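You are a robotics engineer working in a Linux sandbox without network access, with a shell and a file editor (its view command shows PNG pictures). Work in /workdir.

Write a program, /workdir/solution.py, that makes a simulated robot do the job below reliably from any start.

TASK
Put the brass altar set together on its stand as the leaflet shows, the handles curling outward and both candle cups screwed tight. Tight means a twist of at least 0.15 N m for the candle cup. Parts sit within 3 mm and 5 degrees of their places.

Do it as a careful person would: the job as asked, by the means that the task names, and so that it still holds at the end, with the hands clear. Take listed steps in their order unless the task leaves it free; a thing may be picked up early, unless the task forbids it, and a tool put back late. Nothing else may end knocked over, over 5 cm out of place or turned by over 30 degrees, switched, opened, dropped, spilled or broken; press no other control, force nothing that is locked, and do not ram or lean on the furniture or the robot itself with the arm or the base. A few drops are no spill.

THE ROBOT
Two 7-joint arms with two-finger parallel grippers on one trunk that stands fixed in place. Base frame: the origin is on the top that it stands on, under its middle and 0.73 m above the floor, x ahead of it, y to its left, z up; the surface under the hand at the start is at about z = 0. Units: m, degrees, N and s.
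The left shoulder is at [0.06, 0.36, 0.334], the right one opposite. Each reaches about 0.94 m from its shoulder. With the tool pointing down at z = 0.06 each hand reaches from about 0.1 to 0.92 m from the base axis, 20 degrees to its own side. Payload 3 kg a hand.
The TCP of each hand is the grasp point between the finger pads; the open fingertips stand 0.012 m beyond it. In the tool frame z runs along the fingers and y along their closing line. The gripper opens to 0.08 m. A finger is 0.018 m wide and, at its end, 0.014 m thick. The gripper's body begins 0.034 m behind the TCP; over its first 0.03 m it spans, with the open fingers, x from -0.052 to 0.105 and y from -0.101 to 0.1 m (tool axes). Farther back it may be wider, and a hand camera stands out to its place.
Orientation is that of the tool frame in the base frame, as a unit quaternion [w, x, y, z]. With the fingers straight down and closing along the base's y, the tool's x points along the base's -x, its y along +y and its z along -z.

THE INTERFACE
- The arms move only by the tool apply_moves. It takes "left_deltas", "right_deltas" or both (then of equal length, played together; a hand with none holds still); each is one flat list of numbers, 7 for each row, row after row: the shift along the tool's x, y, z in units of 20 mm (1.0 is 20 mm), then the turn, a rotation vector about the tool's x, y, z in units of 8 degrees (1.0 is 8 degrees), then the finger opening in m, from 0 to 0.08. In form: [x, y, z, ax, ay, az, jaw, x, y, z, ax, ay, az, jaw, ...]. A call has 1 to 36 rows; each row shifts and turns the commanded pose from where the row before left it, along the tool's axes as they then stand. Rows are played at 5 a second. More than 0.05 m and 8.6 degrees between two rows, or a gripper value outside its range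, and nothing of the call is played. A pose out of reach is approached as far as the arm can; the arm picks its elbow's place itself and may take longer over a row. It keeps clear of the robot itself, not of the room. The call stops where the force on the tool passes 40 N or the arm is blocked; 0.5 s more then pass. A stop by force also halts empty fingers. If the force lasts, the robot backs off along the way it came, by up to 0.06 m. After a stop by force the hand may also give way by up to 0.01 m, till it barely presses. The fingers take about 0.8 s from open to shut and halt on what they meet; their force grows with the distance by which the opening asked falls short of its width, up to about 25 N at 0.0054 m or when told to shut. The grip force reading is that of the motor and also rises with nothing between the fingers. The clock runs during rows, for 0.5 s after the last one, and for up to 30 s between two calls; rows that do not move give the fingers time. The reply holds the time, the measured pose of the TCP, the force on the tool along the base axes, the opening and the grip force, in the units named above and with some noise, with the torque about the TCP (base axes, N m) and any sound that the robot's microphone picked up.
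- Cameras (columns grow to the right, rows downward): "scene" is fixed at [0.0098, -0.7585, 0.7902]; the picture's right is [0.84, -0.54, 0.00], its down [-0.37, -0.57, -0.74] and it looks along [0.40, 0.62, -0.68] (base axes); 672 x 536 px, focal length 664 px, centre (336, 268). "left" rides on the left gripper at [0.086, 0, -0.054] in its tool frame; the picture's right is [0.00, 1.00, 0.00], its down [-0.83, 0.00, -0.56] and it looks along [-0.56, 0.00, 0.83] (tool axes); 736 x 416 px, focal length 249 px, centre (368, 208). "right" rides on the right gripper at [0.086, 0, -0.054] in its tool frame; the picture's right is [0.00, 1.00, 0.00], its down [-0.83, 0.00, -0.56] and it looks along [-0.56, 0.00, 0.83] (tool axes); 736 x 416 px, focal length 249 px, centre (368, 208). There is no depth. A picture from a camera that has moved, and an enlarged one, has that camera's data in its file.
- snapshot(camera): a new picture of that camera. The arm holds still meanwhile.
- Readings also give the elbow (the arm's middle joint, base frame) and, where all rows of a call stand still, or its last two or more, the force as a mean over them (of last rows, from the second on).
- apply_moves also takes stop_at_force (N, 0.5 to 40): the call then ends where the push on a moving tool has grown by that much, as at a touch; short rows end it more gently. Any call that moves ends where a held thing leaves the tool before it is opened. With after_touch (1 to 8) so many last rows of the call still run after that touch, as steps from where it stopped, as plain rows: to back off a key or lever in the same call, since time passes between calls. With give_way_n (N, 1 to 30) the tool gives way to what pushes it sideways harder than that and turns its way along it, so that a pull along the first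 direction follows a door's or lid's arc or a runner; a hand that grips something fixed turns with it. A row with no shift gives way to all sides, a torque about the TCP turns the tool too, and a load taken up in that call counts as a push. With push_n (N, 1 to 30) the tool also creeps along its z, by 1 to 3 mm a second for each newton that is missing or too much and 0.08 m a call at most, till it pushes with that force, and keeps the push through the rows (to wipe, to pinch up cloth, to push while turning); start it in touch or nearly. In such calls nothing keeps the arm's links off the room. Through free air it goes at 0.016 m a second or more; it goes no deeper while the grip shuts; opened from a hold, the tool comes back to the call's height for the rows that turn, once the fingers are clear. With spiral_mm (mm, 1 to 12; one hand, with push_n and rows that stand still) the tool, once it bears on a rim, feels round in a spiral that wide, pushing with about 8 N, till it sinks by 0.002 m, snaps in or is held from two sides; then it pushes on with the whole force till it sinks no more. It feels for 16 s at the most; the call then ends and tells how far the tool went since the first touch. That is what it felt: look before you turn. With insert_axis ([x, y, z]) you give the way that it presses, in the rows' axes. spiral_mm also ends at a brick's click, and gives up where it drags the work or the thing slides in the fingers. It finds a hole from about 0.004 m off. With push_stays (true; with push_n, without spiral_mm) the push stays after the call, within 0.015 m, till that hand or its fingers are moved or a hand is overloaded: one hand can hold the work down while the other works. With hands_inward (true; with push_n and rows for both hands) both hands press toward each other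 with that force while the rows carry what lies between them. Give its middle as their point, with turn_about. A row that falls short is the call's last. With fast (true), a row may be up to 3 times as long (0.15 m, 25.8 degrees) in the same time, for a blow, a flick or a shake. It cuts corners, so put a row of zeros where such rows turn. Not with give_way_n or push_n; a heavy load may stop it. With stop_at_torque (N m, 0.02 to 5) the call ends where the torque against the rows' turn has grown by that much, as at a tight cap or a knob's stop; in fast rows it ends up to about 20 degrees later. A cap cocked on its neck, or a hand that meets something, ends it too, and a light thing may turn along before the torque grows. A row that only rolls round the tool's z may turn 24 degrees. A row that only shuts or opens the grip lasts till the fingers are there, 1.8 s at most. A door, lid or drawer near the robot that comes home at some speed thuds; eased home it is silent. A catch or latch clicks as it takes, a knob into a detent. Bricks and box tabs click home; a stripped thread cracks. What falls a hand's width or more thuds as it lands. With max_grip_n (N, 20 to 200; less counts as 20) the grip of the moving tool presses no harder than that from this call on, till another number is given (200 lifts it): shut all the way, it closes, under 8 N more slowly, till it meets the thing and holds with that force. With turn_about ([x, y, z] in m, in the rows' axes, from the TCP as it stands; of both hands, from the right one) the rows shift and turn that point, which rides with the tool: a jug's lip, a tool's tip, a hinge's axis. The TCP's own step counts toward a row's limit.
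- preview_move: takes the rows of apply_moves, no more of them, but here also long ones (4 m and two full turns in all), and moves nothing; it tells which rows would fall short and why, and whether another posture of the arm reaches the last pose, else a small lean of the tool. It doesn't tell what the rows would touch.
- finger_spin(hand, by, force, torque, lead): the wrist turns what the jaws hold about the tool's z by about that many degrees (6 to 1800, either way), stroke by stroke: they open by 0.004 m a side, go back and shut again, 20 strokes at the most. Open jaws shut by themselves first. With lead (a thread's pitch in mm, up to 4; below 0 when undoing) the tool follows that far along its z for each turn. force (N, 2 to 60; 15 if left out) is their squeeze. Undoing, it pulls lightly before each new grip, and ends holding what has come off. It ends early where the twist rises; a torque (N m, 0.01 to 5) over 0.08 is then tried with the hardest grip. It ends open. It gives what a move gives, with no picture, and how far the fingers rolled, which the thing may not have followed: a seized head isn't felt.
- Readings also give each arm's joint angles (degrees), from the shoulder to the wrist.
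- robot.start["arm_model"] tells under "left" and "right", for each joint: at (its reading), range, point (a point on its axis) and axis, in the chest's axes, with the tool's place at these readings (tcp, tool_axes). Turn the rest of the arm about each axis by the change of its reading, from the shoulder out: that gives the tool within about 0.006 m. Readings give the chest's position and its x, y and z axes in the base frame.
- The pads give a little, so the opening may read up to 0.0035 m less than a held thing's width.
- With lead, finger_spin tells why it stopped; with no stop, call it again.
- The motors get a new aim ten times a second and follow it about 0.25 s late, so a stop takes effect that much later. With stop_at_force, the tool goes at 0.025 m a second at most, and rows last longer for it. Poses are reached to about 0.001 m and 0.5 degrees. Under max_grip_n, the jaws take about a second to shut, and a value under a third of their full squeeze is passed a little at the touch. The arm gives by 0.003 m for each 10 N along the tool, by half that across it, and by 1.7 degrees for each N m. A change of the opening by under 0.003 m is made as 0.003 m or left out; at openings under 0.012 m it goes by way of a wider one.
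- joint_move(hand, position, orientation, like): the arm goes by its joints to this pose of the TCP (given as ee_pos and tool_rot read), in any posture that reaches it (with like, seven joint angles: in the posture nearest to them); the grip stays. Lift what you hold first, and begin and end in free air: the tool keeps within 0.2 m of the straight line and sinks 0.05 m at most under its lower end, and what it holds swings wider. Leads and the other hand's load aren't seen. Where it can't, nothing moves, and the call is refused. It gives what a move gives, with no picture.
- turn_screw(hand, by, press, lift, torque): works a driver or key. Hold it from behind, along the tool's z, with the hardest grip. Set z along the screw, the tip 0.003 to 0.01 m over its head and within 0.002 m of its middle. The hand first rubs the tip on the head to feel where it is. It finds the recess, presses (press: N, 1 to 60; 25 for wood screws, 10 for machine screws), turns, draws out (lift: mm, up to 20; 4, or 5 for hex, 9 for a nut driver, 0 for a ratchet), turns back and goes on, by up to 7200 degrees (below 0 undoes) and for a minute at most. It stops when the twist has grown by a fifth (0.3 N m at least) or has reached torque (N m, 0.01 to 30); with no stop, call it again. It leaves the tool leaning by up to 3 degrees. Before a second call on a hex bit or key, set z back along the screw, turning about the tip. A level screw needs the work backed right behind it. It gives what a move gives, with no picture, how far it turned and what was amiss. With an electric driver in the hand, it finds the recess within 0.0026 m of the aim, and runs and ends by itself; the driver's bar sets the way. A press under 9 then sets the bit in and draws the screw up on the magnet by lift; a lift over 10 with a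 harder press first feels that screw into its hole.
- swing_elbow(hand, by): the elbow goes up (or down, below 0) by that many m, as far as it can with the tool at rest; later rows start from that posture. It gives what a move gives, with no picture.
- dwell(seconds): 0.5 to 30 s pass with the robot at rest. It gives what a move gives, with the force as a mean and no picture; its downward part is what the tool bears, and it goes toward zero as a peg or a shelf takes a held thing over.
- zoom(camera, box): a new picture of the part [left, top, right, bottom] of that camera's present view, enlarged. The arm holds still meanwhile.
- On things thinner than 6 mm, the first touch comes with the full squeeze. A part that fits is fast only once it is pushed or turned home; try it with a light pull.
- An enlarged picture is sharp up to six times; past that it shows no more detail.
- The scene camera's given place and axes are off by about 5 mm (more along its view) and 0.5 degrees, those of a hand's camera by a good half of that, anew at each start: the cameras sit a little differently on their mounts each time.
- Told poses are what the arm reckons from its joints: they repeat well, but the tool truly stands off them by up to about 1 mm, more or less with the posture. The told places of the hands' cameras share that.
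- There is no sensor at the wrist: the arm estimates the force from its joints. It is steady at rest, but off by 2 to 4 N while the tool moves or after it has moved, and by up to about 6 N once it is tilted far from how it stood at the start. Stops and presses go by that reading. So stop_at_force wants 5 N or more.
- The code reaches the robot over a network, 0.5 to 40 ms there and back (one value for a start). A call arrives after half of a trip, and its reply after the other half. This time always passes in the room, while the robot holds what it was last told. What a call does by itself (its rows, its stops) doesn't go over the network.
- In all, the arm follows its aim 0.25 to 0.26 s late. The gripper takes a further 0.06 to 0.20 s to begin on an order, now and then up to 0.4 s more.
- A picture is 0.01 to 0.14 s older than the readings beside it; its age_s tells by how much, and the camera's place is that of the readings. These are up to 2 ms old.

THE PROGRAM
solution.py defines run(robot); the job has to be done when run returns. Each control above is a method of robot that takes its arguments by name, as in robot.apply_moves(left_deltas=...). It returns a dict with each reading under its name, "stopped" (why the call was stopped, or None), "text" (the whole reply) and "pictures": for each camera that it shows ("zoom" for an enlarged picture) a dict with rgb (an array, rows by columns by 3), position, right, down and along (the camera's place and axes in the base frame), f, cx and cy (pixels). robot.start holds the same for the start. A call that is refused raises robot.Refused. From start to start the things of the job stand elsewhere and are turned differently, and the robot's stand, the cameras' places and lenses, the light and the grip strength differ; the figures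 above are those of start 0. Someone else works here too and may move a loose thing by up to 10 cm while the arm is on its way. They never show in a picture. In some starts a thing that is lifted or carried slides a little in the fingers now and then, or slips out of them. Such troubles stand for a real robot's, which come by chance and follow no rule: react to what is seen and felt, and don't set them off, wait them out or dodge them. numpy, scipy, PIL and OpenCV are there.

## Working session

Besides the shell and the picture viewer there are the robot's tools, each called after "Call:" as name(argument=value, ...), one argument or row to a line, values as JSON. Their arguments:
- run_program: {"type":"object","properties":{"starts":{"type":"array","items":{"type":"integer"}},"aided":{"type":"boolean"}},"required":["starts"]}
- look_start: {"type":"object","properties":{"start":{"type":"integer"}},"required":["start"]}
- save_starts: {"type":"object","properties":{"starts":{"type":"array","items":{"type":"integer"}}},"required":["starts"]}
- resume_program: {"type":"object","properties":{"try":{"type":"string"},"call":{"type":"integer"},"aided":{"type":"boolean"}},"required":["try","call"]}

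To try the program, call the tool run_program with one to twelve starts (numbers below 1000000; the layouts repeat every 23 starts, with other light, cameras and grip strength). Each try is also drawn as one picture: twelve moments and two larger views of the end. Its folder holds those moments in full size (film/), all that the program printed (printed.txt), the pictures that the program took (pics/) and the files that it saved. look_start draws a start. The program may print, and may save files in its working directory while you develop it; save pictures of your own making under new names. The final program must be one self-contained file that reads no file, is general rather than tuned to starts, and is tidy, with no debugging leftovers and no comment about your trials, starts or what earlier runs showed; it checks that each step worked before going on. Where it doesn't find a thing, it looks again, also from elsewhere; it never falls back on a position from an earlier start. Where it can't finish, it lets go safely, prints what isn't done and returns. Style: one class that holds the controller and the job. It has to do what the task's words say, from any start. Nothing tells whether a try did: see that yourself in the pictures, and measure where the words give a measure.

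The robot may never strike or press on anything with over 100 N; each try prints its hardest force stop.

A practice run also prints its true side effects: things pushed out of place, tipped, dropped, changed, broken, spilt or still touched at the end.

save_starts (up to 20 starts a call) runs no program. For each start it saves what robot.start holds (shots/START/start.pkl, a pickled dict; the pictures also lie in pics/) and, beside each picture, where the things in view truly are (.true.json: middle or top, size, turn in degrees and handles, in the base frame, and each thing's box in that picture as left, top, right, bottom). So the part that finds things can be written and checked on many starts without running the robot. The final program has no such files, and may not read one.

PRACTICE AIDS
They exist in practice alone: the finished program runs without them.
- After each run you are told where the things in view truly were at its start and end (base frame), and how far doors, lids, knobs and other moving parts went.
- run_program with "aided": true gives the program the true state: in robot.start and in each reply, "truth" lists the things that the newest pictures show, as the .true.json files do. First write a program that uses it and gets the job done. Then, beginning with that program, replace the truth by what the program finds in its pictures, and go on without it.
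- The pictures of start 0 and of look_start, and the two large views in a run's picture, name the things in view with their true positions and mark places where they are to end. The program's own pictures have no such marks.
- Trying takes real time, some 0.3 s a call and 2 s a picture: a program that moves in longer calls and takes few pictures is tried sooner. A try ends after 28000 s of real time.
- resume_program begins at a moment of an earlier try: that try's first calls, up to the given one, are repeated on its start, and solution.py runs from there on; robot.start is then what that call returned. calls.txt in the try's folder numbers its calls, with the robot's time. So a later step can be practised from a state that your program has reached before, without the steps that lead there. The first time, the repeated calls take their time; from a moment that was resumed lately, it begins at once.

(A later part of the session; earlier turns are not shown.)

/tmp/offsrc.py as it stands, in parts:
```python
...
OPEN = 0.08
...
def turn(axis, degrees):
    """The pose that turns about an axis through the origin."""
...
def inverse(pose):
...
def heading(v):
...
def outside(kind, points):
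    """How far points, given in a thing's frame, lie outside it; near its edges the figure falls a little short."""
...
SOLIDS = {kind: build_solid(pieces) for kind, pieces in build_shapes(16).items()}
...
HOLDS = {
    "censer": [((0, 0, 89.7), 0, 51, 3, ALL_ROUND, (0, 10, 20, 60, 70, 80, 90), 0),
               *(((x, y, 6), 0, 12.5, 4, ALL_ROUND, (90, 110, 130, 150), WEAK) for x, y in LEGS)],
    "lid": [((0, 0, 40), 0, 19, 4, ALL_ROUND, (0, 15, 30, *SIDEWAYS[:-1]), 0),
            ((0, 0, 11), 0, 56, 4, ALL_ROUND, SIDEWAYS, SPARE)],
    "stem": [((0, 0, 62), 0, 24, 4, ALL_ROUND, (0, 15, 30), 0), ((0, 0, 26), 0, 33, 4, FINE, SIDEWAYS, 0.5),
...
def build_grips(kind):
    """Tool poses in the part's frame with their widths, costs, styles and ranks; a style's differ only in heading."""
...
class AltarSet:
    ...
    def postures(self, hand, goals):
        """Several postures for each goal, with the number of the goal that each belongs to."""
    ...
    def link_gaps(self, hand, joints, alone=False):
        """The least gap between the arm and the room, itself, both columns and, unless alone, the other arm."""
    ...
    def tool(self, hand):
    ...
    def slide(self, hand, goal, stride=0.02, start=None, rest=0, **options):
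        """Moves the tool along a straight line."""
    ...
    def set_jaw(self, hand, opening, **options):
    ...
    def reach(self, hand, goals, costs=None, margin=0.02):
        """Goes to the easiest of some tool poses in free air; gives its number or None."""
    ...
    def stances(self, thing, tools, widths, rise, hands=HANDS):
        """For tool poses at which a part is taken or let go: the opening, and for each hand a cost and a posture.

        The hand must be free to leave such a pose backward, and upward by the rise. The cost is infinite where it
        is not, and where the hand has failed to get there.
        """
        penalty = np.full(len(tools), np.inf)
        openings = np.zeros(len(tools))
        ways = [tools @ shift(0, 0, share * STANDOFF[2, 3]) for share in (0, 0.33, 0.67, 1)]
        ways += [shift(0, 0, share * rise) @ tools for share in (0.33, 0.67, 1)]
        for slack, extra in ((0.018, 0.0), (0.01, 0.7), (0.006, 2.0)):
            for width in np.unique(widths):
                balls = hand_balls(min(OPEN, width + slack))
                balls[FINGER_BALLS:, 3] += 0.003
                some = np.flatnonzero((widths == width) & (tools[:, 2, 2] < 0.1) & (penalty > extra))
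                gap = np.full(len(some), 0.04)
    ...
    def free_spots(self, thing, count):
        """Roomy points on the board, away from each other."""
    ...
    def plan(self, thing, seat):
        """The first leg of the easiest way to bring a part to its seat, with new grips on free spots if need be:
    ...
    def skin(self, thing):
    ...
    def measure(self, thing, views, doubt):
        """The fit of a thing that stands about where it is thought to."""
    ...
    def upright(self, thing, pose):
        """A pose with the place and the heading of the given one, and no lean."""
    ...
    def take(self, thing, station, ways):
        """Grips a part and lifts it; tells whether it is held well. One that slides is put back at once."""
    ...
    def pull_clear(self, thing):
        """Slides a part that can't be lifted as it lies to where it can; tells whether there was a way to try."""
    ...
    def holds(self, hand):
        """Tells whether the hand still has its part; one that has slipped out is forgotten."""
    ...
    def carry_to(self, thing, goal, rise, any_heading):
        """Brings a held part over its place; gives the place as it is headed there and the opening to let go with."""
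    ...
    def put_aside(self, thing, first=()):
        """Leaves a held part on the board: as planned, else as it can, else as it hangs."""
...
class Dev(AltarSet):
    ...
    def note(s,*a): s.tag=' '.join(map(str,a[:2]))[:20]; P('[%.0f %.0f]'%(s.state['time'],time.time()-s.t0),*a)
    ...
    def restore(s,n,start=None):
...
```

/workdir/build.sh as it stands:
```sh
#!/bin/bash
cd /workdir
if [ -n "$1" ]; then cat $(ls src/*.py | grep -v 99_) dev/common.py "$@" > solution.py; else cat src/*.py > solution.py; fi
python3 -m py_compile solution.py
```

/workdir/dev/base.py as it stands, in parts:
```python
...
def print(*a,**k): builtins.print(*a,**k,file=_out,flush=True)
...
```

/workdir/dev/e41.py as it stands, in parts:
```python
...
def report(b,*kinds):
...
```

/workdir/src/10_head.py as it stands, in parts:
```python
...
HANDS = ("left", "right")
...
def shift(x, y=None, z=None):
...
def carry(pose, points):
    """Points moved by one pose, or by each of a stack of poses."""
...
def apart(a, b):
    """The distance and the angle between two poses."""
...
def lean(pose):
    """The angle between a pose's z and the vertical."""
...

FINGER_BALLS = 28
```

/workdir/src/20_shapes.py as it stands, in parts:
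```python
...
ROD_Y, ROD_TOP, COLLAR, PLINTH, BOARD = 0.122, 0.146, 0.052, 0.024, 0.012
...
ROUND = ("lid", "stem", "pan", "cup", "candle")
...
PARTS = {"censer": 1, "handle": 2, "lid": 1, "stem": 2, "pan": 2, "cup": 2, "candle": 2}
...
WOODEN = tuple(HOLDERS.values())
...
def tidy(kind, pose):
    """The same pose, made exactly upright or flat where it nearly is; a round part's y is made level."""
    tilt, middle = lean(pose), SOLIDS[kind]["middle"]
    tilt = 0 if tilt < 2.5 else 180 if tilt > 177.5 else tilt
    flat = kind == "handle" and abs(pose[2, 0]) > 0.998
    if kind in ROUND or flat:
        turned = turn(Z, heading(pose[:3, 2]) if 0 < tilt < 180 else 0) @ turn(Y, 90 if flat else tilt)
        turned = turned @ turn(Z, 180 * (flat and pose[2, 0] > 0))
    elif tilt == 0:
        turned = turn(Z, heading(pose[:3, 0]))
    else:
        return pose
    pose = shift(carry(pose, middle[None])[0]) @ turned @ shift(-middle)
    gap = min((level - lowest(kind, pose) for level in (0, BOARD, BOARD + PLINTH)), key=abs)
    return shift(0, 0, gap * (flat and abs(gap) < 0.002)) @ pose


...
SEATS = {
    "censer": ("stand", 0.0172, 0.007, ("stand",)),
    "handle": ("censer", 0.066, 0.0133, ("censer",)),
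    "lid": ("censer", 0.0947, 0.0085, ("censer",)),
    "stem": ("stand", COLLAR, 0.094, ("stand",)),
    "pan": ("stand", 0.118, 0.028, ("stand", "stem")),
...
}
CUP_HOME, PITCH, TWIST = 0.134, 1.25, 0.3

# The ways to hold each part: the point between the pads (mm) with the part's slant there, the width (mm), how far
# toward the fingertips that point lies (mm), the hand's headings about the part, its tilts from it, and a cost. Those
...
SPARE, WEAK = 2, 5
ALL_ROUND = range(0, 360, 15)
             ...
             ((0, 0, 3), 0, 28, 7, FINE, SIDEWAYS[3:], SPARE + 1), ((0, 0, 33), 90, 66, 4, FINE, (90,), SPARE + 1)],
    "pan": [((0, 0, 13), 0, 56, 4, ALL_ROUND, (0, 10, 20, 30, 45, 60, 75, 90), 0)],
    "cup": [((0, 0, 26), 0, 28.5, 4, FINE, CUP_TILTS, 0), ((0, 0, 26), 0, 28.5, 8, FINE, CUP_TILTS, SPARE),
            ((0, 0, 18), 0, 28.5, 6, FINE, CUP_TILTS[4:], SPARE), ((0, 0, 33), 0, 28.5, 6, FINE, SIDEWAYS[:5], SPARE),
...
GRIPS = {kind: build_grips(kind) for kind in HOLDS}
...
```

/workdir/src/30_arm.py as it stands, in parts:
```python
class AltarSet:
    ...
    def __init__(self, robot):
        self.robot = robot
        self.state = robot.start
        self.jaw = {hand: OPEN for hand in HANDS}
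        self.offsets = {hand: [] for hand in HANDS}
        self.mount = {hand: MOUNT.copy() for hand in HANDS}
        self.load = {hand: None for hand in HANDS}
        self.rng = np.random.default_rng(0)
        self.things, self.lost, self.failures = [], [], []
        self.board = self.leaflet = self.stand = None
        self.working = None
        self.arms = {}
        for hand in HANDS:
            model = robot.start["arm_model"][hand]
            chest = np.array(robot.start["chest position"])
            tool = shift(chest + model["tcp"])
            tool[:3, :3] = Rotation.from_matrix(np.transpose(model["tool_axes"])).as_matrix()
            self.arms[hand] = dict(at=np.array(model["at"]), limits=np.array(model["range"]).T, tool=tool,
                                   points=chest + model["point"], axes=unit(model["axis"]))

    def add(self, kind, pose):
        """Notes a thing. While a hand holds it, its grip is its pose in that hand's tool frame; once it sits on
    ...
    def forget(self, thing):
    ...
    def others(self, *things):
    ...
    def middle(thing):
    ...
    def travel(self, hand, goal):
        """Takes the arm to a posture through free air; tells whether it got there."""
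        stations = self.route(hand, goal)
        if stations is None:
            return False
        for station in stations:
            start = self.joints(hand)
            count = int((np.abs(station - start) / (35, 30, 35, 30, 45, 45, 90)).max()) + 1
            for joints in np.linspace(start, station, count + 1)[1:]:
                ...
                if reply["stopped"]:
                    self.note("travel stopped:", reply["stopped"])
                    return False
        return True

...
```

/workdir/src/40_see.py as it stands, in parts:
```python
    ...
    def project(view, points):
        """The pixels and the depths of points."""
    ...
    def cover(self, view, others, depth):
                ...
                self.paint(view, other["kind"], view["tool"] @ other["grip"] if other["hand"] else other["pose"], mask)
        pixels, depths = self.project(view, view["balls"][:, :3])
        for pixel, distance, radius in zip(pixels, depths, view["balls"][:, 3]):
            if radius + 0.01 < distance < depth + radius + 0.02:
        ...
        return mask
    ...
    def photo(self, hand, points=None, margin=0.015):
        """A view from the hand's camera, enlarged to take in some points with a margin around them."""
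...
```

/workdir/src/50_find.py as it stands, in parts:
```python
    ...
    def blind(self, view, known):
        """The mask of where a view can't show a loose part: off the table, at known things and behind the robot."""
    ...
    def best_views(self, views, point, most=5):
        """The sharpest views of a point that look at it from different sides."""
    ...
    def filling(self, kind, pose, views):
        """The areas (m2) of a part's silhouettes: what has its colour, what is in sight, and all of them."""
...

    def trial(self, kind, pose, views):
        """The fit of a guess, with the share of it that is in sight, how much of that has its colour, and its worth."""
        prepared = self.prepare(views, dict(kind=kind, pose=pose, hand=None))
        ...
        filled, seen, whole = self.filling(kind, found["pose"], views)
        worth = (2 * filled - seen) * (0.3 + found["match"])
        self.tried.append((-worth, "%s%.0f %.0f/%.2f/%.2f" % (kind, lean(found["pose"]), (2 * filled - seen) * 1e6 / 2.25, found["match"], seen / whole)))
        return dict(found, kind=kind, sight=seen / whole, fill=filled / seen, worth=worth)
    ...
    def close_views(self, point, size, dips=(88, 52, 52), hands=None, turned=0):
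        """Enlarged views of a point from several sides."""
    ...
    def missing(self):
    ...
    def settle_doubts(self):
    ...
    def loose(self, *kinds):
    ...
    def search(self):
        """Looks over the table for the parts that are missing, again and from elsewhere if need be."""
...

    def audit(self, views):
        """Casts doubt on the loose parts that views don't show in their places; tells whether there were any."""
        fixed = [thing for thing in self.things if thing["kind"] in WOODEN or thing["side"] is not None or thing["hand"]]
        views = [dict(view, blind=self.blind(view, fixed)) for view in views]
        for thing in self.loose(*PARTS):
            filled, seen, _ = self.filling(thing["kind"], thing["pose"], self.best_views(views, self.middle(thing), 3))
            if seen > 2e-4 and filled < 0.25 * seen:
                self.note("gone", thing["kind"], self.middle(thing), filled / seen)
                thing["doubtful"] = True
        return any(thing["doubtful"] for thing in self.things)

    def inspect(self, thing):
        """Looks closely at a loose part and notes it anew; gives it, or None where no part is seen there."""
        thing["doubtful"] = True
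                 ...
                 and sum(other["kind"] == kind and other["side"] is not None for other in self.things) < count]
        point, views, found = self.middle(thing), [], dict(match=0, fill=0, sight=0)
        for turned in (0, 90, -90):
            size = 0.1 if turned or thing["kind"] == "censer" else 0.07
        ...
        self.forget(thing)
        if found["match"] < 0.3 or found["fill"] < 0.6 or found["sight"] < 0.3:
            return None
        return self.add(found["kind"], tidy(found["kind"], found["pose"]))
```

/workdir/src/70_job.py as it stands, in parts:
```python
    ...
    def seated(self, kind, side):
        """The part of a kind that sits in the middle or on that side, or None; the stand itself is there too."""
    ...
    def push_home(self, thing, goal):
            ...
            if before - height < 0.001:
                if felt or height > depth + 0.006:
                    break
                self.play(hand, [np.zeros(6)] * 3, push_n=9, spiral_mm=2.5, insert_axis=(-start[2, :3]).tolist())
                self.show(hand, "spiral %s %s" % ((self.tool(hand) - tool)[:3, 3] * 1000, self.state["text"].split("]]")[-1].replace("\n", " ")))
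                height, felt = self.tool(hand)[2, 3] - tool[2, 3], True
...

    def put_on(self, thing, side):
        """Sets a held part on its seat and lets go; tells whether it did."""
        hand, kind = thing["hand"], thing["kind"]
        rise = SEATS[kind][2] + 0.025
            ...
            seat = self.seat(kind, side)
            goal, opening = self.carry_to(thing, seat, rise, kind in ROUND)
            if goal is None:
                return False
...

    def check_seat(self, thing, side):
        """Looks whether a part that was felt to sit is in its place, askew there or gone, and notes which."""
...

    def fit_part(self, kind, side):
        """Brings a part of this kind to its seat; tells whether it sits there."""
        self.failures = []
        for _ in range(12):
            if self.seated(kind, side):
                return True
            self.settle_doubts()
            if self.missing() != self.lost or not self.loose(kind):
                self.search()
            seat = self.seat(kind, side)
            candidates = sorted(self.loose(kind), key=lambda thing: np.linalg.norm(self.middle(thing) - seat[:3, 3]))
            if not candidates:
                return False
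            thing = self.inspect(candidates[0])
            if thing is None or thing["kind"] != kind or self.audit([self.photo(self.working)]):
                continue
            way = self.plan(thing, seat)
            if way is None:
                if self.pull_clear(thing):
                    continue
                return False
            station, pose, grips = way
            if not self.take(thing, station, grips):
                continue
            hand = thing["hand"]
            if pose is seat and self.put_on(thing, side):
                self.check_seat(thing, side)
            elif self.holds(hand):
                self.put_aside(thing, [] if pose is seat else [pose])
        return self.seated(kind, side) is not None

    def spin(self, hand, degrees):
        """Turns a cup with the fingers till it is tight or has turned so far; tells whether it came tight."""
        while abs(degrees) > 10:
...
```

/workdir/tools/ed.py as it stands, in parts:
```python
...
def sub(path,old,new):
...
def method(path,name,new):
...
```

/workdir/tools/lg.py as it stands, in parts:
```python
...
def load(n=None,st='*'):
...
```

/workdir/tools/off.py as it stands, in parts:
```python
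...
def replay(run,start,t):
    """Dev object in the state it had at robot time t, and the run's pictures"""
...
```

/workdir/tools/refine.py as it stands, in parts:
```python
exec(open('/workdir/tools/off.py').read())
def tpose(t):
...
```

View /workdir/pics/m1.png

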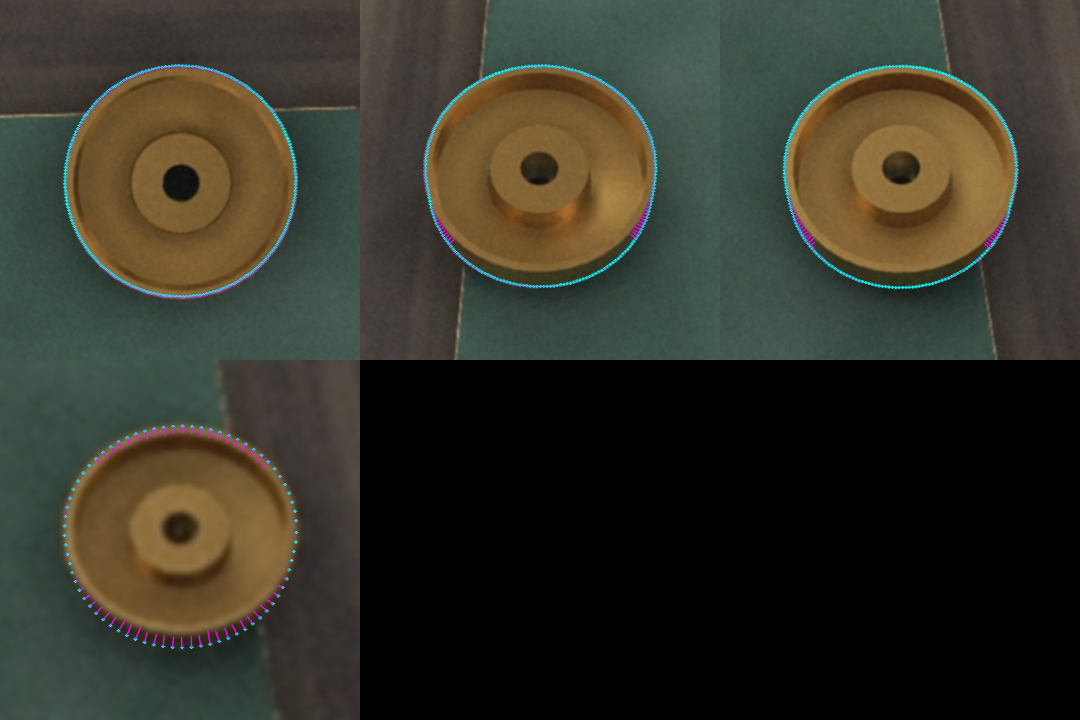

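```bash
cd /workdir
cat > /tmp/e1.py <<'E'
exec(open('/workdir/tools/ed.py').read())
sub('src/40_see.py','''        pixels, depths = self.project(view, view["balls"][:, :3])
''','''        mask[max(0, int(self.project(view, carry(view["tool"], BODY_EDGE))[0][0, 1])):] = 255
        pixels, depths = self.project(view, view["balls"][:, :3])
''')
sub('src/10_head.py','''FINGER_BALLS = 28
''','''FINGER_BALLS = 28
BODY_EDGE = np.array([(0.023, 0, -0.033)])
''')
sub('src/20_shapes.py','''    return shift(0, 0, gap * (flat and abs(gap) < 0.002)) @ pose
''','''    rests = flat or kind in ROUND and tilt in (0, 180)
    return shift(0, 0, gap * (rests and abs(gap) < 0.003)) @ pose
''')
sub('src/20_shapes.py','''    """The same pose, made exactly upright or flat where it nearly is; a round part's y is made level."""''',
'''    """The same pose, made to rest exactly upright or flat where it nearly does; a round part's y is made level."""''')
sub('src/20_shapes.py','''    "pan": [((0, 0, 13), 0, 56, 4, ALL_ROUND, (0, 10, 20, 30, 45, 60, 75, 90), 0)],
''','''    "pan": [((0, 0, 13), 0, 56, 4, ALL_ROUND, (0, 10, 20, 30, 45, 60, 75, 90), 0),
            ((0, 0, 14), 0, 56, 7, ALL_ROUND, (10, 20, 30, 45, 60), SPARE)],
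''')
sub('src/30_arm.py','''        self.things, self.lost, self.failures = [], [], []
''','''        self.things, self.lost, self.failures, self.alarms = [], [], [], []
        self.bumps = 0
''')
sub('src/30_arm.py','''                    self.note("travel stopped:", reply["stopped"])
''','''                    self.note("travel stopped:", reply["stopped"])
                    self.bumps += 1
''')
method('src/50_find.py','audit','''    def audit(self, views):
        """Casts doubt, once for each place, on loose parts that views don't show there; tells whether any are in doubt."""
        fixed = [thing for thing in self.things if thing["kind"] in WOODEN or thing["side"] is not None or thing["hand"]]
        views = [dict(view, blind=self.blind(view, fixed)) for view in views]
        for thing in self.loose(*PARTS):
            point = self.middle(thing)
            filled, seen, _ = self.filling(thing["kind"], thing["pose"], self.best_views(views, point, 3))
            if seen > 2e-4 and filled < 0.25 * seen and all(np.linalg.norm(point - old) > 0.01 for old in self.alarms):
                self.note("gone", thing["kind"], point, filled / seen)
                self.alarms.append(point)
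                thing["doubtful"] = True
        return any(thing["doubtful"] for thing in self.things)
''')
sub('src/50_find.py','''        point, views, found = self.middle(thing), [], dict(match=0, fill=0, sight=0)
''','''        point, views, found = self.middle(thing), [], dict(match=0, count=0, fill=0, sight=0)
''')
sub('src/50_find.py','''        if found["match"] < 0.3 or found["fill"] < 0.6 or found["sight"] < 0.3:
            return None
''','''        outlined = found["match"] > 0.65 and found["count"] > 40
        if found["match"] < 0.3 or found["fill"] < 0.6 or found["sight"] < 0.3 and not outlined:
            return None
''')
method('src/70_job.py','check_seat','''    def check_seat(self, thing, side, felt=True):
        """Looks whether a part is in its place, askew there or gone, and notes which. If it was felt to sit there,
        it is taken to be there unless the pictures show otherwise."""
        kind, hand = thing["kind"], self.working
        seat = self.seat(kind, side)
        released = thing["pose"]
        thing.update(pose=seat, side=side)

        def in_place(pose):
            offset, slack = (pose - seat)[:3, 3], 2 if kind == "cup" else 1
            return (np.linalg.norm(offset[:2]) < 0.004 and abs(offset[2]) < 0.0025 * slack
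                    and (lean(pose) if kind in ROUND else apart(pose, seat)[1]) < 5 * slack)

        found = self.measure(thing, [self.photo(hand, self.skin(thing))], (0.0015, 0.0015, 0.001, 1, 1, 2))
        if found["count"] < 60 or found["match"] < 0.65 or not in_place(found["pose"]):
            views = self.close_views(self.middle(thing), 0.07, (35, 45, 45), [hand])
            found = self.measure(thing, views, (0.0015, 0.0015, 0.001, 1, 1, 2))
            for view in views:
                view["blind"] = self.blind(view, self.others(thing))
            thing["doubtful"] = True
            self.tried = []
            rise = shift(0, 0, min(SEATS[kind][2], 0.015) / 2)
            other = max((self.trial(kind, pose, views) for pose in (released, rise @ seat, rise @ rise @ seat)),
                        key=lambda trial: trial["match"])
            filled, seen, _ = self.filling(kind, seat, views)
            thing["doubtful"] = False
            self.note("askew?", "%.2f" % other["match"], other["count"], (other["pose"] - seat)[:3, 3] * 1000, "lean %.1f" % lean(other["pose"]), "fill %.2f" % (filled / seen))
            if other["match"] > max(0.55, found["match"] + 0.15) and other["count"] > 40:
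                found = other
                if not in_place(found["pose"]):
                    thing.update(pose=found["pose"], side=None)
            elif found["match"] < 0.45 and (filled < 0.55 * seen - 1e-6 or not felt):
                self.note("not there", kind)
                self.forget(thing)
                return False
        if thing["side"] is not None and found["match"] > 0.6 and in_place(found["pose"]):
            thing["pose"] = self.upright(thing, found["pose"])
        self.note("seat", kind, thing["side"], (thing["pose"] - seat)[:3, 3] * 1000, "lean %.1f" % lean(found["pose"]))
        return thing["side"] is not None
''')
method('src/70_job.py','fit_part','''    def fit_part(self, kind, side):
        """Brings a part of this kind to its seat; tells whether it sits there."""
        self.failures, self.alarms = [], []
        passed = 0
        for _ in range(12):
            if self.seated(kind, side) or self.bumps > MOST_BUMPS:
                break
            self.settle_doubts()
            seat = self.seat(kind, side)
            if self.missing() != self.lost or not self.loose(kind):
                if kind in self.missing() and self.check_seat(self.add(kind, seat, held_up=True), side, felt=False):
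                    break
                self.search()
            candidates = sorted(self.loose(kind), key=lambda thing: np.linalg.norm(self.middle(thing) - seat[:3, 3]))
            if passed >= len(candidates):
                break
            thing = self.inspect(candidates[passed])
            if thing is None or thing["kind"] != kind or self.audit([self.photo(self.working)]):
                continue
            way = self.plan(thing, seat)
            if way is None:
                passed += not self.pull_clear(thing)
                continue
            station, pose, grips = way
            if not self.take(thing, station, grips):
                continue
            hand = thing["hand"]
            if pose is seat and self.put_on(thing, side):
                self.check_seat(thing, side)
            elif self.holds(hand):
                self.put_aside(thing, [] if pose is seat else [pose])
        return self.seated(kind, side) is not None
'''.replace(", held_up=True",""))
sub('src/70_job.py','''                if felt or height > depth + 0.006:
                    break
''','''                if felt or height > depth + 0.006:
                    self.bumps += not felt
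                    break
''')
sub('src/20_shapes.py','''CUP_HOME, PITCH, TWIST = 0.134, 1.25, 0.3
''','''CUP_HOME, PITCH, TWIST = 0.134, 1.25, 0.3
MOST_BUMPS = 4
''')
E
python3 /tmp/e1.py; cat tools/ed.py; cat dev/full.py; cat > /tmp/a.py <<'E'
exec(open('/workdir/tools/off.py').read())
b,L=replay(28,43,536)
th=min(b.loose('pan'),key=lambda t:t['pose'][0,3])
for dz in (0,0.002):
  st=b.station(th,shift(0,0,dz)@th['pose'],0.06,GRIPS['pan']['ranks']<5)
  print(dz,[(h,np.isfinite(st[h][0]).sum(),st[h][0].min()) for h in HANDS])
print(tidy('pan',th['pose'])[:3,3])
E
python3 /tmp/a.py
```

```text
import re
def sub(path,old,new):
    path='/workdir/src/'+path; s=open(path).read()
    if s.count(old)!=1: print('!!! SUB FAILED',path,s.count(old),old[:120]); return
    open(path,'w').write(s.replace(old,new))
def method(path,name,new):
    path='/workdir/src/'+path; s=open(path).read()
    m=re.search(r'(    @staticmethod\n)?    def %s\(.*?(?=\n    (?:@staticmethod|def |# ---)|\Z)'%name,s,re.S)
    if not m: print('!!! METHOD FAILED',name); return
    open(path,'w').write(s[:m.start()]+(new.strip('\n')+'\n' if new else '')+s[m.end()+(0 if new else 1):])
def job(b):
    b.run()
    if b.truth:
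        b.visit('left',b.stand['pose'][:3,3]+.1*Z,0,50,.35); b.photo('left')
        P('TRUTH',[(t['name'].split()[-1],t['centre'],t['tilt']) for t in b.truth if kindof(t)])
        b.work_with('right')
0 [('left', np.int64(0), np.float64(inf)), ('right', np.int64(0), np.float64(inf))]
0.002 [('left', np.int64(4), np.float64(2.173758834977219)), ('right', np.int64(0), np.float64(inf))]
[0.233 0.339 0.01 ]Traceback (most recent call last):
  File "/tmp/e1.py", line 2, in <module>
    sub('src/40_see.py','''        pixels, depths = self.project(view, view["balls"][:, :3])
    ~~~^^^^^^^^^^^^^^^^^^^^^^^^^^^^^^^^^^^^^^^^^^^^^^^^^^^^^^^^^^^^^^^^^^^^^^^^^^^^^^^^^^^^^
    ''','''        mask[max(0, int(self.project(view, carry(view["tool"], BODY_EDGE))[0][0, 1])):] = 255
    ^^^^^^^^^^^^^^^^^^^^^^^^^^^^^^^^^^^^^^^^^^^^^^^^^^^^^^^^^^^^^^^^^^^^^^^^^^^^^^^^^^^^^^^^^^^^^^^^^^^^
            pixels, depths = self.project(view, view["balls"][:, :3])
            ^^^^^^^^^^^^^^^^^^^^^^^^^^^^^^^^^^^^^^^^^^^^^^^^^^^^^^^^^
    ''')
    ^^^^
  File "<string>", line 3, in sub
FileNotFoundError: [Errno 2] No such file or directory: '/workdir/src/src/40_see.py'
```

```bash
cd /workdir && sed -i "s#'src/#'#g" /tmp/e1.py && python3 /tmp/e1.py && python3 /tmp/a.py
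```

```text
0 [('left', np.int64(3), np.float64(1.8412310221112052)), ('right', np.int64(0), np.float64(inf))]
0.002 [('left', np.int64(7), np.float64(1.5114707853151135)), ('right', np.int64(0), np.float64(inf))]
[0.233 0.339 0.012]
```

```bash
cd /workdir && cat > /tmp/a.py <<'E'
exec(open('/workdir/tools/off.py').read())
b,L=replay(28,43,536); b.alarms=[]; b.bumps=0
th=min(b.loose('pan'),key=lambda t:t['pose'][0,3]); th['pose']=tidy('pan',th['pose'])
G=GRIPS['pan']
st=b.station(th,th['pose'],0.06,G['ranks']<5)
free=st['openings']>0
print(free.sum(), sorted(set(G['styles'][free])))
tools=th['pose']@G['tools']
for h in HANDS:
    idx,q=b.postures(h,tools[free]); print(h,len(set(idx)))
    if len(idx): print(np.sort(b.link_gaps(h,q,alone=True))[::-1][:10])
    for i in np.flatnonzero(np.isfinite(st[h][0])): print(G['styles'][i],'%.0f'%heading(tools[i][:3,2]),st[h][0][i].round(1),st[h][1][i].round(0))
print(b.plan(th,b.seat('pan',1))[2])
E
python3 /tmp/a.py; cat /tmp/out.txt
```

```text
352 [np.int64(-30), np.int64(-20), np.int64(-10), np.int64(0), np.int64(10), np.int64(20), np.int64(30), np.int64(45), np.int64(60), np.int64(970), np.int64(980), np.int64(990), np.int64(1010), np.int64(1020), np.int64(1030), np.int64(1045), np.int64(1060)]
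left 31
[0.04 0.04 0.04 0.04 0.04 0.04 0.04 0.04 0.04 0.04]
45 180 2.5 [-18.  16.  19. 162.  -5.  47.   7.]
45 -165 2.2 [ 14.  16. -12. 163.  19.  48.  -3.]
45 -150 2.5 [  8.  15. -12. 164.  29.  48.  -3.]
45 -135 3.8 [ 60.  32. -58. 163.  62.  67. -19.]
1045 -165 1.5 [ 13.  15. -12. 163.  19.  49.  -3.]
1045 -150 1.9 [  8.  14. -12. 164.  28.  48.  -2.]
1045 -135 3.0 [ 60.  32. -59. 163.  61.  67. -18.]
right 300
[0.011 0.011 0.011 0.011 0.003 0.003 0.002 0.001 0.001 0.001]
[535 5] plan pan 2 1 3.0 3.0
[('left', np.int64(265)), ('left', np.int64(264)), ('left', np.int64(266))]
```

```bash
cd /workdir && cat > /tmp/a.py <<'E'
exec(open('/workdir/tools/off.py').read())
HOLDS['pan'].append(((0,0,13),0,56,4,ALL_ROUND,(82,98,105,120),SPARE)); GRIPS['pan']=build_grips('pan')
G=GRIPS['pan']
for run,start,t in((28,43,536),(28,37,480),(28,37,520),(28,36,640),(28,36,680)):
  b,L=replay(run,start,t); b.alarms=[]; b.bumps=0
  for h in HANDS: b.load[h]=None
  th=[t for t in b.things if t['kind']=='pan' and t['side'] is None][0]; th['hand']=None
  for side in (1,-1):
    if b.seated('pan',side): continue
    seat=b.seat('pan',side)
    th['pose']=seat@shift(0,0,0.016)@turn(Y,180)
    w=b.plan(th,seat)
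    print(start,side,None if w is None else [(h,G['styles'][i],round(w[0][h][0][i],1)) for h,i in w[2]], w and w[1] is seat)
E
python3 /tmp/a.py; cat /tmp/out.txt
```

```text
[535 2] plan pan 2 1 2.1 2.1
43 1 [('left', np.int64(-90), np.float64(0.2)), ('left', np.int64(-90), np.float64(0.3)), ('left', np.int64(-90), np.float64(0.3))] True
[535 3] plan pan 2 1 2.8 2.8
43 -1 [('right', np.int64(-90), np.float64(0.3)), ('right', np.int64(-90), np.float64(0.4)), ('right', np.int64(-90), np.float64(0.6))] True
[478 2] plan pan 2 1 2.1 2.1
37 1 [('left', np.int64(-90), np.float64(0.2)), ('left', np.int64(-90), np.float64(0.2)), ('left', np.int64(-90), np.float64(0.3))] True
[478 4] plan pan 2 1 2.7 2.7
37 -1 [('right', np.int64(-90), np.float64(0.3)), ('right', np.int64(-90), np.float64(0.4)), ('right', np.int64(-90), np.float64(0.6))] True
[519 2] plan pan 2 1 2.7 2.7
37 -1 [('right', np.int64(-90), np.float64(0.3)), ('right', np.int64(-90), np.float64(0.4)), ('right', np.int64(-90), np.float64(0.6))] True
[637 3] plan pan 2 1 2.6 2.6
36 1 [('left', np.int64(-90), np.float64(0.3)), ('left', np.int64(-90), np.float64(0.3)), ('left', np.int64(-90), np.float64(0.5))] True
[637 5] plan pan 2 1 2.4 2.4
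36 -1 [('right', np.int64(-90), np.float64(0.2)), ('right', np.int64(-90), np.float64(0.3)), ('right', np.int64(-90), np.float64(0.5))] True
[674 4] plan pan 2 1 2.4 2.4
36 -1 [('right', np.int64(-90), np.float64(0.2)), ('right', np.int64(-90), np.float64(0.3)), ('right', np.int64(-90), np.float64(0.5))] True
```

```bash
cd /workdir && cat dev/e41.py dev/e42.py; cat tools/callno.sh; grep -n "=======" runs/028_start37/out.txt
```

```text
def drop(b,kind,side,tilt,head,height=0.02,spot=0):
    th=b.inspect(sorted(b.loose(kind),key=lambda t:-side*t['pose'][1,3])[0])
    st,pose,grips=b.plan(th,b.seat(kind,side))
    b.take(th,st,grips); h=th['hand']
    goals=[shift(sp+(0,0,.15))@turn(Z,head+a)@turn(Y,tilt)@inverse(th['grip']) for sp in b.free_spots(th,6)[spot:] for a in (0,40,-40,180)]
    b.note('reach',b.reach(h,goals,np.arange(len(goals))*.3))
    b.slide(h,shift(0,0,BOARD+height-b.skin(th)[:,2].min())@b.tool(h),stride=.01,stop_at_force=8)
    b.set_jaw(h,OPEN); b.forget(th); b.load[h]=None
    b.slide(h,shift(0,0,.1)@b.tool(h))
def report(b,*kinds):
    b.visit('left',b.stand['pose'][:3,3]+.1*Z,0,50,.35); b.photo('left')
    P('TRUTH',[(t['name'].split()[-1],t['centre'],t['tilt']) for t in b.truth if kindof(t) in kinds])
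def job(b):
    b.restore(25,11)
    far=[t for t in b.loose('handle') if lean(t['pose'])<20]
    keep=b.loose
    b.loose=lambda *k:[t for t in keep(*k) if not(k==('handle',) and any(t is f for f in far))]
    b.note('RESULT',b.fit_part('handle',-1))
    del b.loose
    drop(b,'handle',1,-25,100,spot=2)
    b.note('RESULT',b.fit_part('handle',1))
    report(b,'handle')
#!/bin/bash
# RUN START TIME
awk -v t=$3 '$2>=t-3 && $2<=t+1.5' /workdir/runs/$(printf %03d $1)_start$2/calls.txt
15:[105 439] ======= censer 0
29:[176 519] ======= handle 1
46:[234 586] ======= handle -1
63:[280 642] ======= lid 0
77:[339 700] ======= stem 1
94:[414 777] ======= stem -1
109:[463 827] ======= pan 1
125:[507 875] ======= pan -1
140:[549 923] ======= cup 1
161:[716 1172] ======= cup -1
182:[864 1385] ======= candle 1
198:[911 1436] ======= candle -1
```

```bash
cd /workdir && cat > /tmp/e1.py <<'E'
exec(open('/workdir/tools/ed.py').read())
sub('20_shapes.py','''            ((0, 0, 14), 0, 56, 7, ALL_ROUND, (10, 20, 30, 45, 60), SPARE)],
''','''            ((0, 0, 14), 0, 56, 7, ALL_ROUND, (10, 20, 30, 45, 60), SPARE),
            ((0, 0, 11), 0, 56, 7, ALL_ROUND, (150, 160, 170, 180), SPARE),
            ((0, 0, 8), 0, 56, 7, ALL_ROUND, (135, 150, 160), SPARE + 1)],
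''')
sub('20_shapes.py','''MOST_BUMPS = 4
''','''UPRIGHT, FLIPPED = np.eye(4), shift(0, 0, 0.016) @ turn(Y, 180)
MOST_BUMPS = 4
''')
sub('70_job.py','''    def put_on(self, thing, side):
        """Sets a held part on its seat and lets go; tells whether it did."""
''','''    def put_on(self, thing, side, way_up):
        """Sets a held part on its seat and lets go; tells whether it did."""
''')
sub('70_job.py','''            goal, opening = self.carry_to(thing, seat, rise, kind in ROUND)
''','''            goal, opening = self.carry_to(thing, seat @ way_up, rise, kind in ROUND)
''')
method('70_job.py','fit_part','''    def bring(self, thing, side):
        """Takes a part to its seat or a step toward it; tells whether there was a way to try.

        A pan that lies upside down goes onto its rod as it is, since only there can a hand take it from the side.
        """
        over = thing["kind"] == "pan" and lean(thing["pose"]) > 90 and thing["pose"][2, 3] < ROD_TOP / 2
        way_up = FLIPPED if over else UPRIGHT
        seat = self.seat(thing["kind"], side) @ way_up
        way = self.plan(thing, seat)
        if way is None:
            return self.pull_clear(thing)
        station, pose, grips = way
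        if self.take(thing, station, grips):
            hand = thing["hand"]
            if pose is seat and self.put_on(thing, side, way_up):
                if not over:
                    self.check_seat(thing, side)
            elif self.holds(hand):
                self.put_aside(thing, [] if pose is seat else [pose])
        return True

    def fit_part(self, kind, side):
        """Brings a part of this kind to its seat; tells whether it sits there."""
        self.failures, self.alarms = [], []
        passed = 0
        for _ in range(12):
            if self.seated(kind, side) or self.bumps > MOST_BUMPS:
                break
            self.settle_doubts()
            seat = self.seat(kind, side)
            if self.missing() != self.lost or not self.loose(kind):
                if kind in self.missing() and self.check_seat(self.add(kind, seat), side, felt=False):
                    break
                self.search()
            candidates = sorted(self.loose(kind), key=lambda thing: np.linalg.norm(self.middle(thing) - seat[:3, 3]))
            if passed >= len(candidates):
                break
            thing = self.inspect(candidates[passed])
            if thing is not None and thing["kind"] == kind and not self.audit([self.photo(self.working)]):
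                passed += not self.bring(thing, side)
        return self.seated(kind, side) is not None
''')
E
python3 /tmp/e1.py; cat > dev/e43.py <<'E'
def job(b):
    b.restore(28,37)
    # turn a pan over by way of the rod and drop it upside down
    th=b.inspect(sorted(b.loose('pan'),key=lambda t:-t['pose'][1,3])[0])
    seat=b.seat('pan',1)
    st,pose,grips=b.plan(th,seat); b.take(th,st,grips); b.put_on(th,1,UPRIGHT)
    st,pose,grips=b.plan(th,seat@FLIPPED); b.take(th,st,grips); h=th['hand']
    goals=[shift(sp+(0,0,.14))@turn(Z,a)@turn(Y,t)@inverse(th['grip']) for sp in b.free_spots(th,4) for a in range(0,360,30) for t in (150,170)]
    b.note('reach',b.reach(h,goals,margin=.01))
    b.set_jaw(h,OPEN); b.forget(th); b.load[h]=None
    b.slide(h,shift(0,0,.1)@b.tool(h))
    report(b,'pan')
    b.note('RESULT',b.fit_part('pan',1))
    b.note('RESULT',b.fit_part('pan',-1))
    report(b,'pan')
E
./build.sh dev/e41.py dev/e43.py; bash tools/callno.sh 28 37 463
```

```text
334 460.9 s apply_moves
335 462.6 s apply_moves
336 462.7 s zoom
337 463.7 s joint_move
```

Call:
resume_program(
  try="028_start37",
  call=336,
  aided=true,
)

```text
start 37: the program ran to its end; ended at 688 s after 176 calls; force stops 1, the hardest at 40 N; side effects: none; picture: runs/029_start37/film.png
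truly, at the start (base frame, m): brass censer middle [0.441, 0.401, 0.064], turned 89.0 degrees; censer handle middle [0.45, 0.177, 0.049], turned 90.0 degrees; censer handle middle [0.45, 0.013, 0.049], turned -90.0 degrees; candlestick stem middle [0.287, 0.509, 0.045], turned -131.0 degrees; drip pan middle [0.312, 0.345, 0.021], turned 72.0 degrees; red candle middle [0.45, 0.255, 0.05], turned -90.0 degrees; candlestick stem middle [0.462, -0.14, 0.045], turned 135.0 degrees; drip pan middle [0.36, -0.135, 0.021], turned 115.0 degrees; red candle middle [0.45, -0.065, 0.05], turned -90.0 degrees; candle cup middle [0.364, 0.549, 0.014], turned 111.0 degrees; candle cup middle [0.405, -0.366, 0.014], turned -78.0 degrees; altar set leaflet middle [0.641, 0.128, 0.133], turned -90.0 degrees; felt board middle [0.375, 0.095, 0.014], turned -90.0 degrees; rosewood stand middle [0.335, 0.095, 0.085], turned -90.0 degrees
truly, at the end (base frame, m): brass censer middle [0.335, 0.095, 0.081], turned -89.0 degrees; censer handle middle [0.334, 0.147, 0.13], turned 91.0 degrees; censer handle middle [0.336, 0.042, 0.13], turned -90.0 degrees; censer lid middle [0.336, 0.094, 0.152], turned 18.0 degrees; candlestick stem middle [0.335, 0.217, 0.097], turned -151.0 degrees; drip pan middle [0.401, 0.409, 0.021], turned 99.0 degrees; red candle middle [0.45, 0.255, 0.05], turned -90.0 degrees; candlestick stem middle [0.334, -0.028, 0.097], turned 134.0 degrees; drip pan middle [0.335, 0.217, 0.139], turned 115.0 degrees; red candle middle [0.45, -0.065, 0.05], turned -90.0 degrees; candle cup middle [0.364, 0.549, 0.014], turned 111.0 degrees; candle cup middle [0.405, -0.366, 0.014], turned -78.0 degrees; rosewood stand middle [0.335, 0.095, 0.085], turned -90.0 degrees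; felt board middle [0.375, 0.095, 0.014], turned -90.0 degrees
```

```bash
cd /workdir && tail -n +14 runs/029_start37/out.txt | cut -c1-240
```

```text
[502 41] pressed [-0.2 -0.6 -0.2] miss [-0.  -0.5  0.2] left [0.338 0.218 0.145] F [0.5, 0.8, 0.0] w 0.0552 q [ 12   1   0 150  31  68  20] stopped in row 5 (left hand): the force on the tool changed by as much as was asked; the c
[505 45] plan pan 2 1 2.2 2.2
[516 52] approach pan left -90 open 0.074 cost 0.5
[517 53] measure pan 0.74 156 [-0.36  -0.008  0.4  ] 0.1
[522 57] at grip None [-0.548  0.225 -0.409]
[525 62] lifted left [0.335 0.22  0.203] F [2.9, 1.1, -2.9] w 0.054 q [ -15    8    3  155   64   97 -166] 
[525 63] in hand pan 0.80 160 foot [-3.188 -0.027  4.836] [ 0.005 -3.589 -0.096] w 0.054
[532 72] reach 72
TRUTH [('pan', [0.401, 0.409, 0.021], 180), ('pan', [0.36, -0.135, 0.021], 0)]
[540 78] measure pan 0.00 158 [0. 0. 0.] 0.0
[568 99] measure pan 0.02 387 [-0.02  -0.11  -0.056] 0.0
[568 99] askew? 0.03 386 [-0.114 -0.518 -0.309] lean 1.7 fill 0.02
[568 99] not there pan
[594 125] spot [0.401 0.407 0.019] pan 0.74 0.85 5 pan15 4181/0.74/1.00 pan180 3911/0.74/1.00 pan28 3406/0.48/1.00
[603 135] inspect pan [0.402 0.407 0.018] 3 pan 0.92 0.94 [0.401 0.408 0.004] lean 0.1 pan0 3257/0.92/1.00 pan0 3257/0.92/1.00 pan0 3255/0.92/1.00
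[620 152] inspect pan [ 0.361 -0.135  0.019] 3 pan 0.91 0.95 [ 0.36  -0.136  0.012] lean 0.2 pan0 3134/0.91/1.00 pan0 3134/0.91/1.00 pan0 3137/0.90/1.00
[620 155] plan pan 2 1 0.9 0.9
[636 166] approach pan right 10 open 0.074 cost 0.6
[636 167] measure pan 0.94 239 [ 0.313  0.632 -0.288] 0.2
[642 172] at grip None [-0.19  -0.305 -0.286]
[646 177] lifted right [ 0.36  -0.134  0.088] F [-1.1, 1.3, -3.1] w 0.0552 q [ 36   6   2 154  -8  30 -15] 
[646 178] in hand pan 1.00 155 foot [-0.155 -0.022 -0.16 ] [ 0.016 -0.013  0.01 ] w 0.0552
[646 178] carry 0.3
[652 186] in hand pan 0.95 161 foot [-0.053 -0.033  0.012] [ 0.016 -0.006  0.008] w 0.0552
[652 186] measure stand 1.00 102 [-0.322  0.737  0.141] 0.0
[657 192] pressed [-0.1 -0.   5.6] miss [-0.1 -0.1  0.5] right [0.335 0.218 0.152] F [0.1, -0.1, -0.8] w 0.0552 q [58 33  7 97 -4 60  7] 
[659 196] pressed [0.2 0.8 0.1] miss [-0.1 -0.1  0.5] right [0.336 0.219 0.147] F [-2.5, -1.5, 1.1] w 0.0552 q [58 34  7 97 -4 60  7] stopped in row 6 (right hand): the force on the tool changed by as much as was asked; the 
[661 199] measure pan 0.93 178 [-0.407 -0.192 -0.054] 0.1
[661 199] seat pan 1 [-0.41  -0.187 -0.054] lean 0.0
[661 199] RESULT True
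[680 216] inspect pan [0.401 0.408 0.013] 3 pan 0.93 0.94 [0.401 0.408 0.004] lean 0.3 pan0 3166/0.93/1.00 pan0 3164/0.93/1.00 pan0 3165/0.92/1.00
[680 218] RESULT False
TRUTH [('pan', [0.401, 0.409, 0.021], 180), ('pan', [0.335, 0.217, 0.139], 0)]
```

```bash
cd /workdir && cat > /tmp/e1.py <<'E'
exec(open('/workdir/tools/ed.py').read())
sub('50_find.py','''    def trial(self, kind, pose, views):
''','''    def likelihood(self, kind, pose):
        """How well a pose agrees with a part at rest, from 0.5 if it is sunk into the board or the table to 1."""
        points = carry(pose, SOLIDS[kind]["skin"])
        gap = min(points[:, 2].min(), *(outside(thing["kind"], carry(inverse(thing["pose"]), points)).min()
                                        for thing in self.things if thing["kind"] in ("board", "plinth")))
        return np.interp(gap, (-0.005, -0.0025, 0.004, 0.007), (0.5, 1, 1, 0.8))

    def trial(self, kind, pose, views):
''')
sub('50_find.py','''        worth = (2 * filled - seen) * (0.3 + found["match"])
''','''        worth = (2 * filled - seen) * (0.3 + found["match"]) * self.likelihood(kind, found["pose"])
''')
E
python3 /tmp/e1.py; cat > dev/e44.py <<'E'
def job(b):
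    b.restore(29,37)
    b.search()
    b.note('RESULT',b.fit_part('pan',1))
    b.note('RESULT',b.fit_part('pan',-1))
    report(b,'pan')
E
./build.sh dev/e41.py dev/e44.py; bash tools/callno.sh 29 37 539
```

```text
395 536.6 s joint_move
396 538.3 s joint_move
397 539.8 s joint_move
398 539.8 s snapshot
399 539.9 s zoom
```

Call:
resume_program(
  try="029_start37",
  call=398,
  aided=true,
)

```text
start 37: the program ran to its end; ended at 586 s after 41 calls; force stops 0; side effects: none; picture: runs/030_start37/film.png
truly, at the start (base frame, m): brass censer middle [0.441, 0.401, 0.064], turned 89.0 degrees; censer handle middle [0.45, 0.177, 0.049], turned 90.0 degrees; censer handle middle [0.45, 0.013, 0.049], turned -90.0 degrees; candlestick stem middle [0.287, 0.509, 0.045], turned -131.0 degrees; drip pan middle [0.312, 0.345, 0.021], turned 72.0 degrees; red candle middle [0.45, 0.255, 0.05], turned -90.0 degrees; candlestick stem middle [0.462, -0.14, 0.045], turned 135.0 degrees; drip pan middle [0.36, -0.135, 0.021], turned 115.0 degrees; red candle middle [0.45, -0.065, 0.05], turned -90.0 degrees; candle cup middle [0.364, 0.549, 0.014], turned 111.0 degrees; candle cup middle [0.405, -0.366, 0.014], turned -78.0 degrees; altar set leaflet middle [0.641, 0.128, 0.133], turned -90.0 degrees; felt board middle [0.375, 0.095, 0.014], turned -90.0 degrees; rosewood stand middle [0.335, 0.095, 0.085], turned -90.0 degrees
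truly, at the end (base frame, m): brass censer middle [0.335, 0.095, 0.081], turned -89.0 degrees; censer handle middle [0.334, 0.147, 0.13], turned 91.0 degrees; censer handle middle [0.336, 0.042, 0.13], turned -90.0 degrees; censer lid middle [0.336, 0.094, 0.152], turned 18.0 degrees; candlestick stem middle [0.335, 0.217, 0.097], turned -151.0 degrees; drip pan middle [0.401, 0.409, 0.021], turned 99.0 degrees; red candle middle [0.45, 0.255, 0.05], turned -90.0 degrees; candlestick stem middle [0.334, -0.028, 0.097], turned 134.0 degrees; drip pan middle [0.335, -0.026, 0.139], turned 115.0 degrees; red candle middle [0.45, -0.065, 0.05], turned -90.0 degrees; candle cup middle [0.364, 0.549, 0.014], turned 111.0 degrees; candle cup middle [0.405, -0.366, 0.014], turned -78.0 degrees; rosewood stand middle [0.335, 0.095, 0.085], turned -90.0 degrees; felt board middle [0.375, 0.095, 0.014], turned -90.0 degrees
```

```bash
cd /workdir && cat runs/030_start37/out.txt | cut -c1-210
```

```text
[540 1] restored 539.8
[540 1] RESULT True
[553 12] inspect pan [ 0.361 -0.135  0.019] 3 pan 0.94 0.95 [ 0.36  -0.135  0.012] lean 0.1 pan0 3129/0.94/1.00 pan0 3129/0.89/1.00 pan0 3129/0.89/1.00
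[553 16] plan pan 2 1 0.6 0.6
[560 19] approach pan left 10 open 0.074 cost 0.5
[561 21] measure pan 0.91 239 [-0.179 -0.075 -0.278] 0.2
[566 25] at grip None [-0.274 -0.292 -0.291]
[570 31] lifted left [ 0.36  -0.137  0.088] F [-1.6, 0.7, -0.6] w 0.0552 q [ 57  31   2 112  -2  48   0] 
[570 31] in hand pan 0.96 179 foot [-0.226 -0.452 -0.032] [-0.014  0.032  0.003] w 0.0552
[570 31] carry 0.1
[573 36] in hand pan 0.95 165 foot [-0.011 -0.014  0.005] [-0.021  0.015  0.001] w 0.0552
[573 36] measure stand 1.00 101 [-0.183 -0.002 -0.051] 0.0
[578 41] pressed [0.  0.6 6.1] miss [-0.3  0.6  0.7] left [ 0.336 -0.028  0.153] F [-0.1, -0.5, -0.1] w 0.0552 q [ 52   9   2 135  -2  46  -4] 
[580 44] pressed [-0.1  0.3  0.1] miss [-0.3  0.6  0.7] left [ 0.336 -0.028  0.147] F [-0.4, -1.1, -0.4] w 0.0552 q [ 52  10   2 135  -2  45  -4] stopped in row 6 (left hand): the force on the tool changed by a
[582 47] measure pan 0.90 178 [0.106 0.517 0.121] 0.1
[582 47] seat pan -1 [0.101 0.515 0.121] lean 0.0
[582 47] RESULT True
TRUTH [('pan', [0.401, 0.409, 0.021], 180), ('pan', [0.335, -0.026, 0.139], 0)]
```

```bash
cd /workdir && sed -i "s/    b.search()/    b.forget(b.seated('pan',1)); b.search()/" dev/e44.py && ./build.sh dev/e41.py dev/e44.py
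```

```text
(no output)
```

Call:
resume_program(
  try="029_start37",
  call=398,
  aided=true,
)

```text
start 37: the program ran to its end; ended at 814 s after 213 calls; force stops 0; side effects: none; picture: runs/031_start37/film.png
truly, at the start (base frame, m): brass censer middle [0.441, 0.401, 0.064], turned 89.0 degrees; censer handle middle [0.45, 0.177, 0.049], turned 90.0 degrees; censer handle middle [0.45, 0.013, 0.049], turned -90.0 degrees; candlestick stem middle [0.287, 0.509, 0.045], turned -131.0 degrees; drip pan middle [0.312, 0.345, 0.021], turned 72.0 degrees; red candle middle [0.45, 0.255, 0.05], turned -90.0 degrees; candlestick stem middle [0.462, -0.14, 0.045], turned 135.0 degrees; drip pan middle [0.36, -0.135, 0.021], turned 115.0 degrees; red candle middle [0.45, -0.065, 0.05], turned -90.0 degrees; candle cup middle [0.364, 0.549, 0.014], turned 111.0 degrees; candle cup middle [0.405, -0.366, 0.014], turned -78.0 degrees; altar set leaflet middle [0.641, 0.128, 0.133], turned -90.0 degrees; felt board middle [0.375, 0.095, 0.014], turned -90.0 degrees; rosewood stand middle [0.335, 0.095, 0.085], turned -90.0 degrees
truly, at the end (base frame, m): brass censer middle [0.335, 0.095, 0.081], turned -89.0 degrees; censer handle middle [0.334, 0.147, 0.13], turned 91.0 degrees; censer handle middle [0.336, 0.042, 0.13], turned -90.0 degrees; censer lid middle [0.336, 0.094, 0.152], turned 18.0 degrees; candlestick stem middle [0.335, 0.217, 0.097], turned -151.0 degrees; drip pan middle [0.336, 0.217, 0.139], turned 5.0 degrees; red candle middle [0.45, 0.255, 0.05], turned -90.0 degrees; candlestick stem middle [0.334, -0.028, 0.097], turned 134.0 degrees; drip pan middle [0.335, -0.027, 0.139], turned 115.0 degrees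; red candle middle [0.45, -0.065, 0.05], turned -90.0 degrees; candle cup middle [0.364, 0.549, 0.014], turned 111.0 degrees; candle cup middle [0.405, -0.366, 0.014], turned -78.0 degrees; rosewood stand middle [0.335, 0.095, 0.085], turned -90.0 degrees; felt board middle [0.375, 0.095, 0.014], turned -90.0 degrees
```

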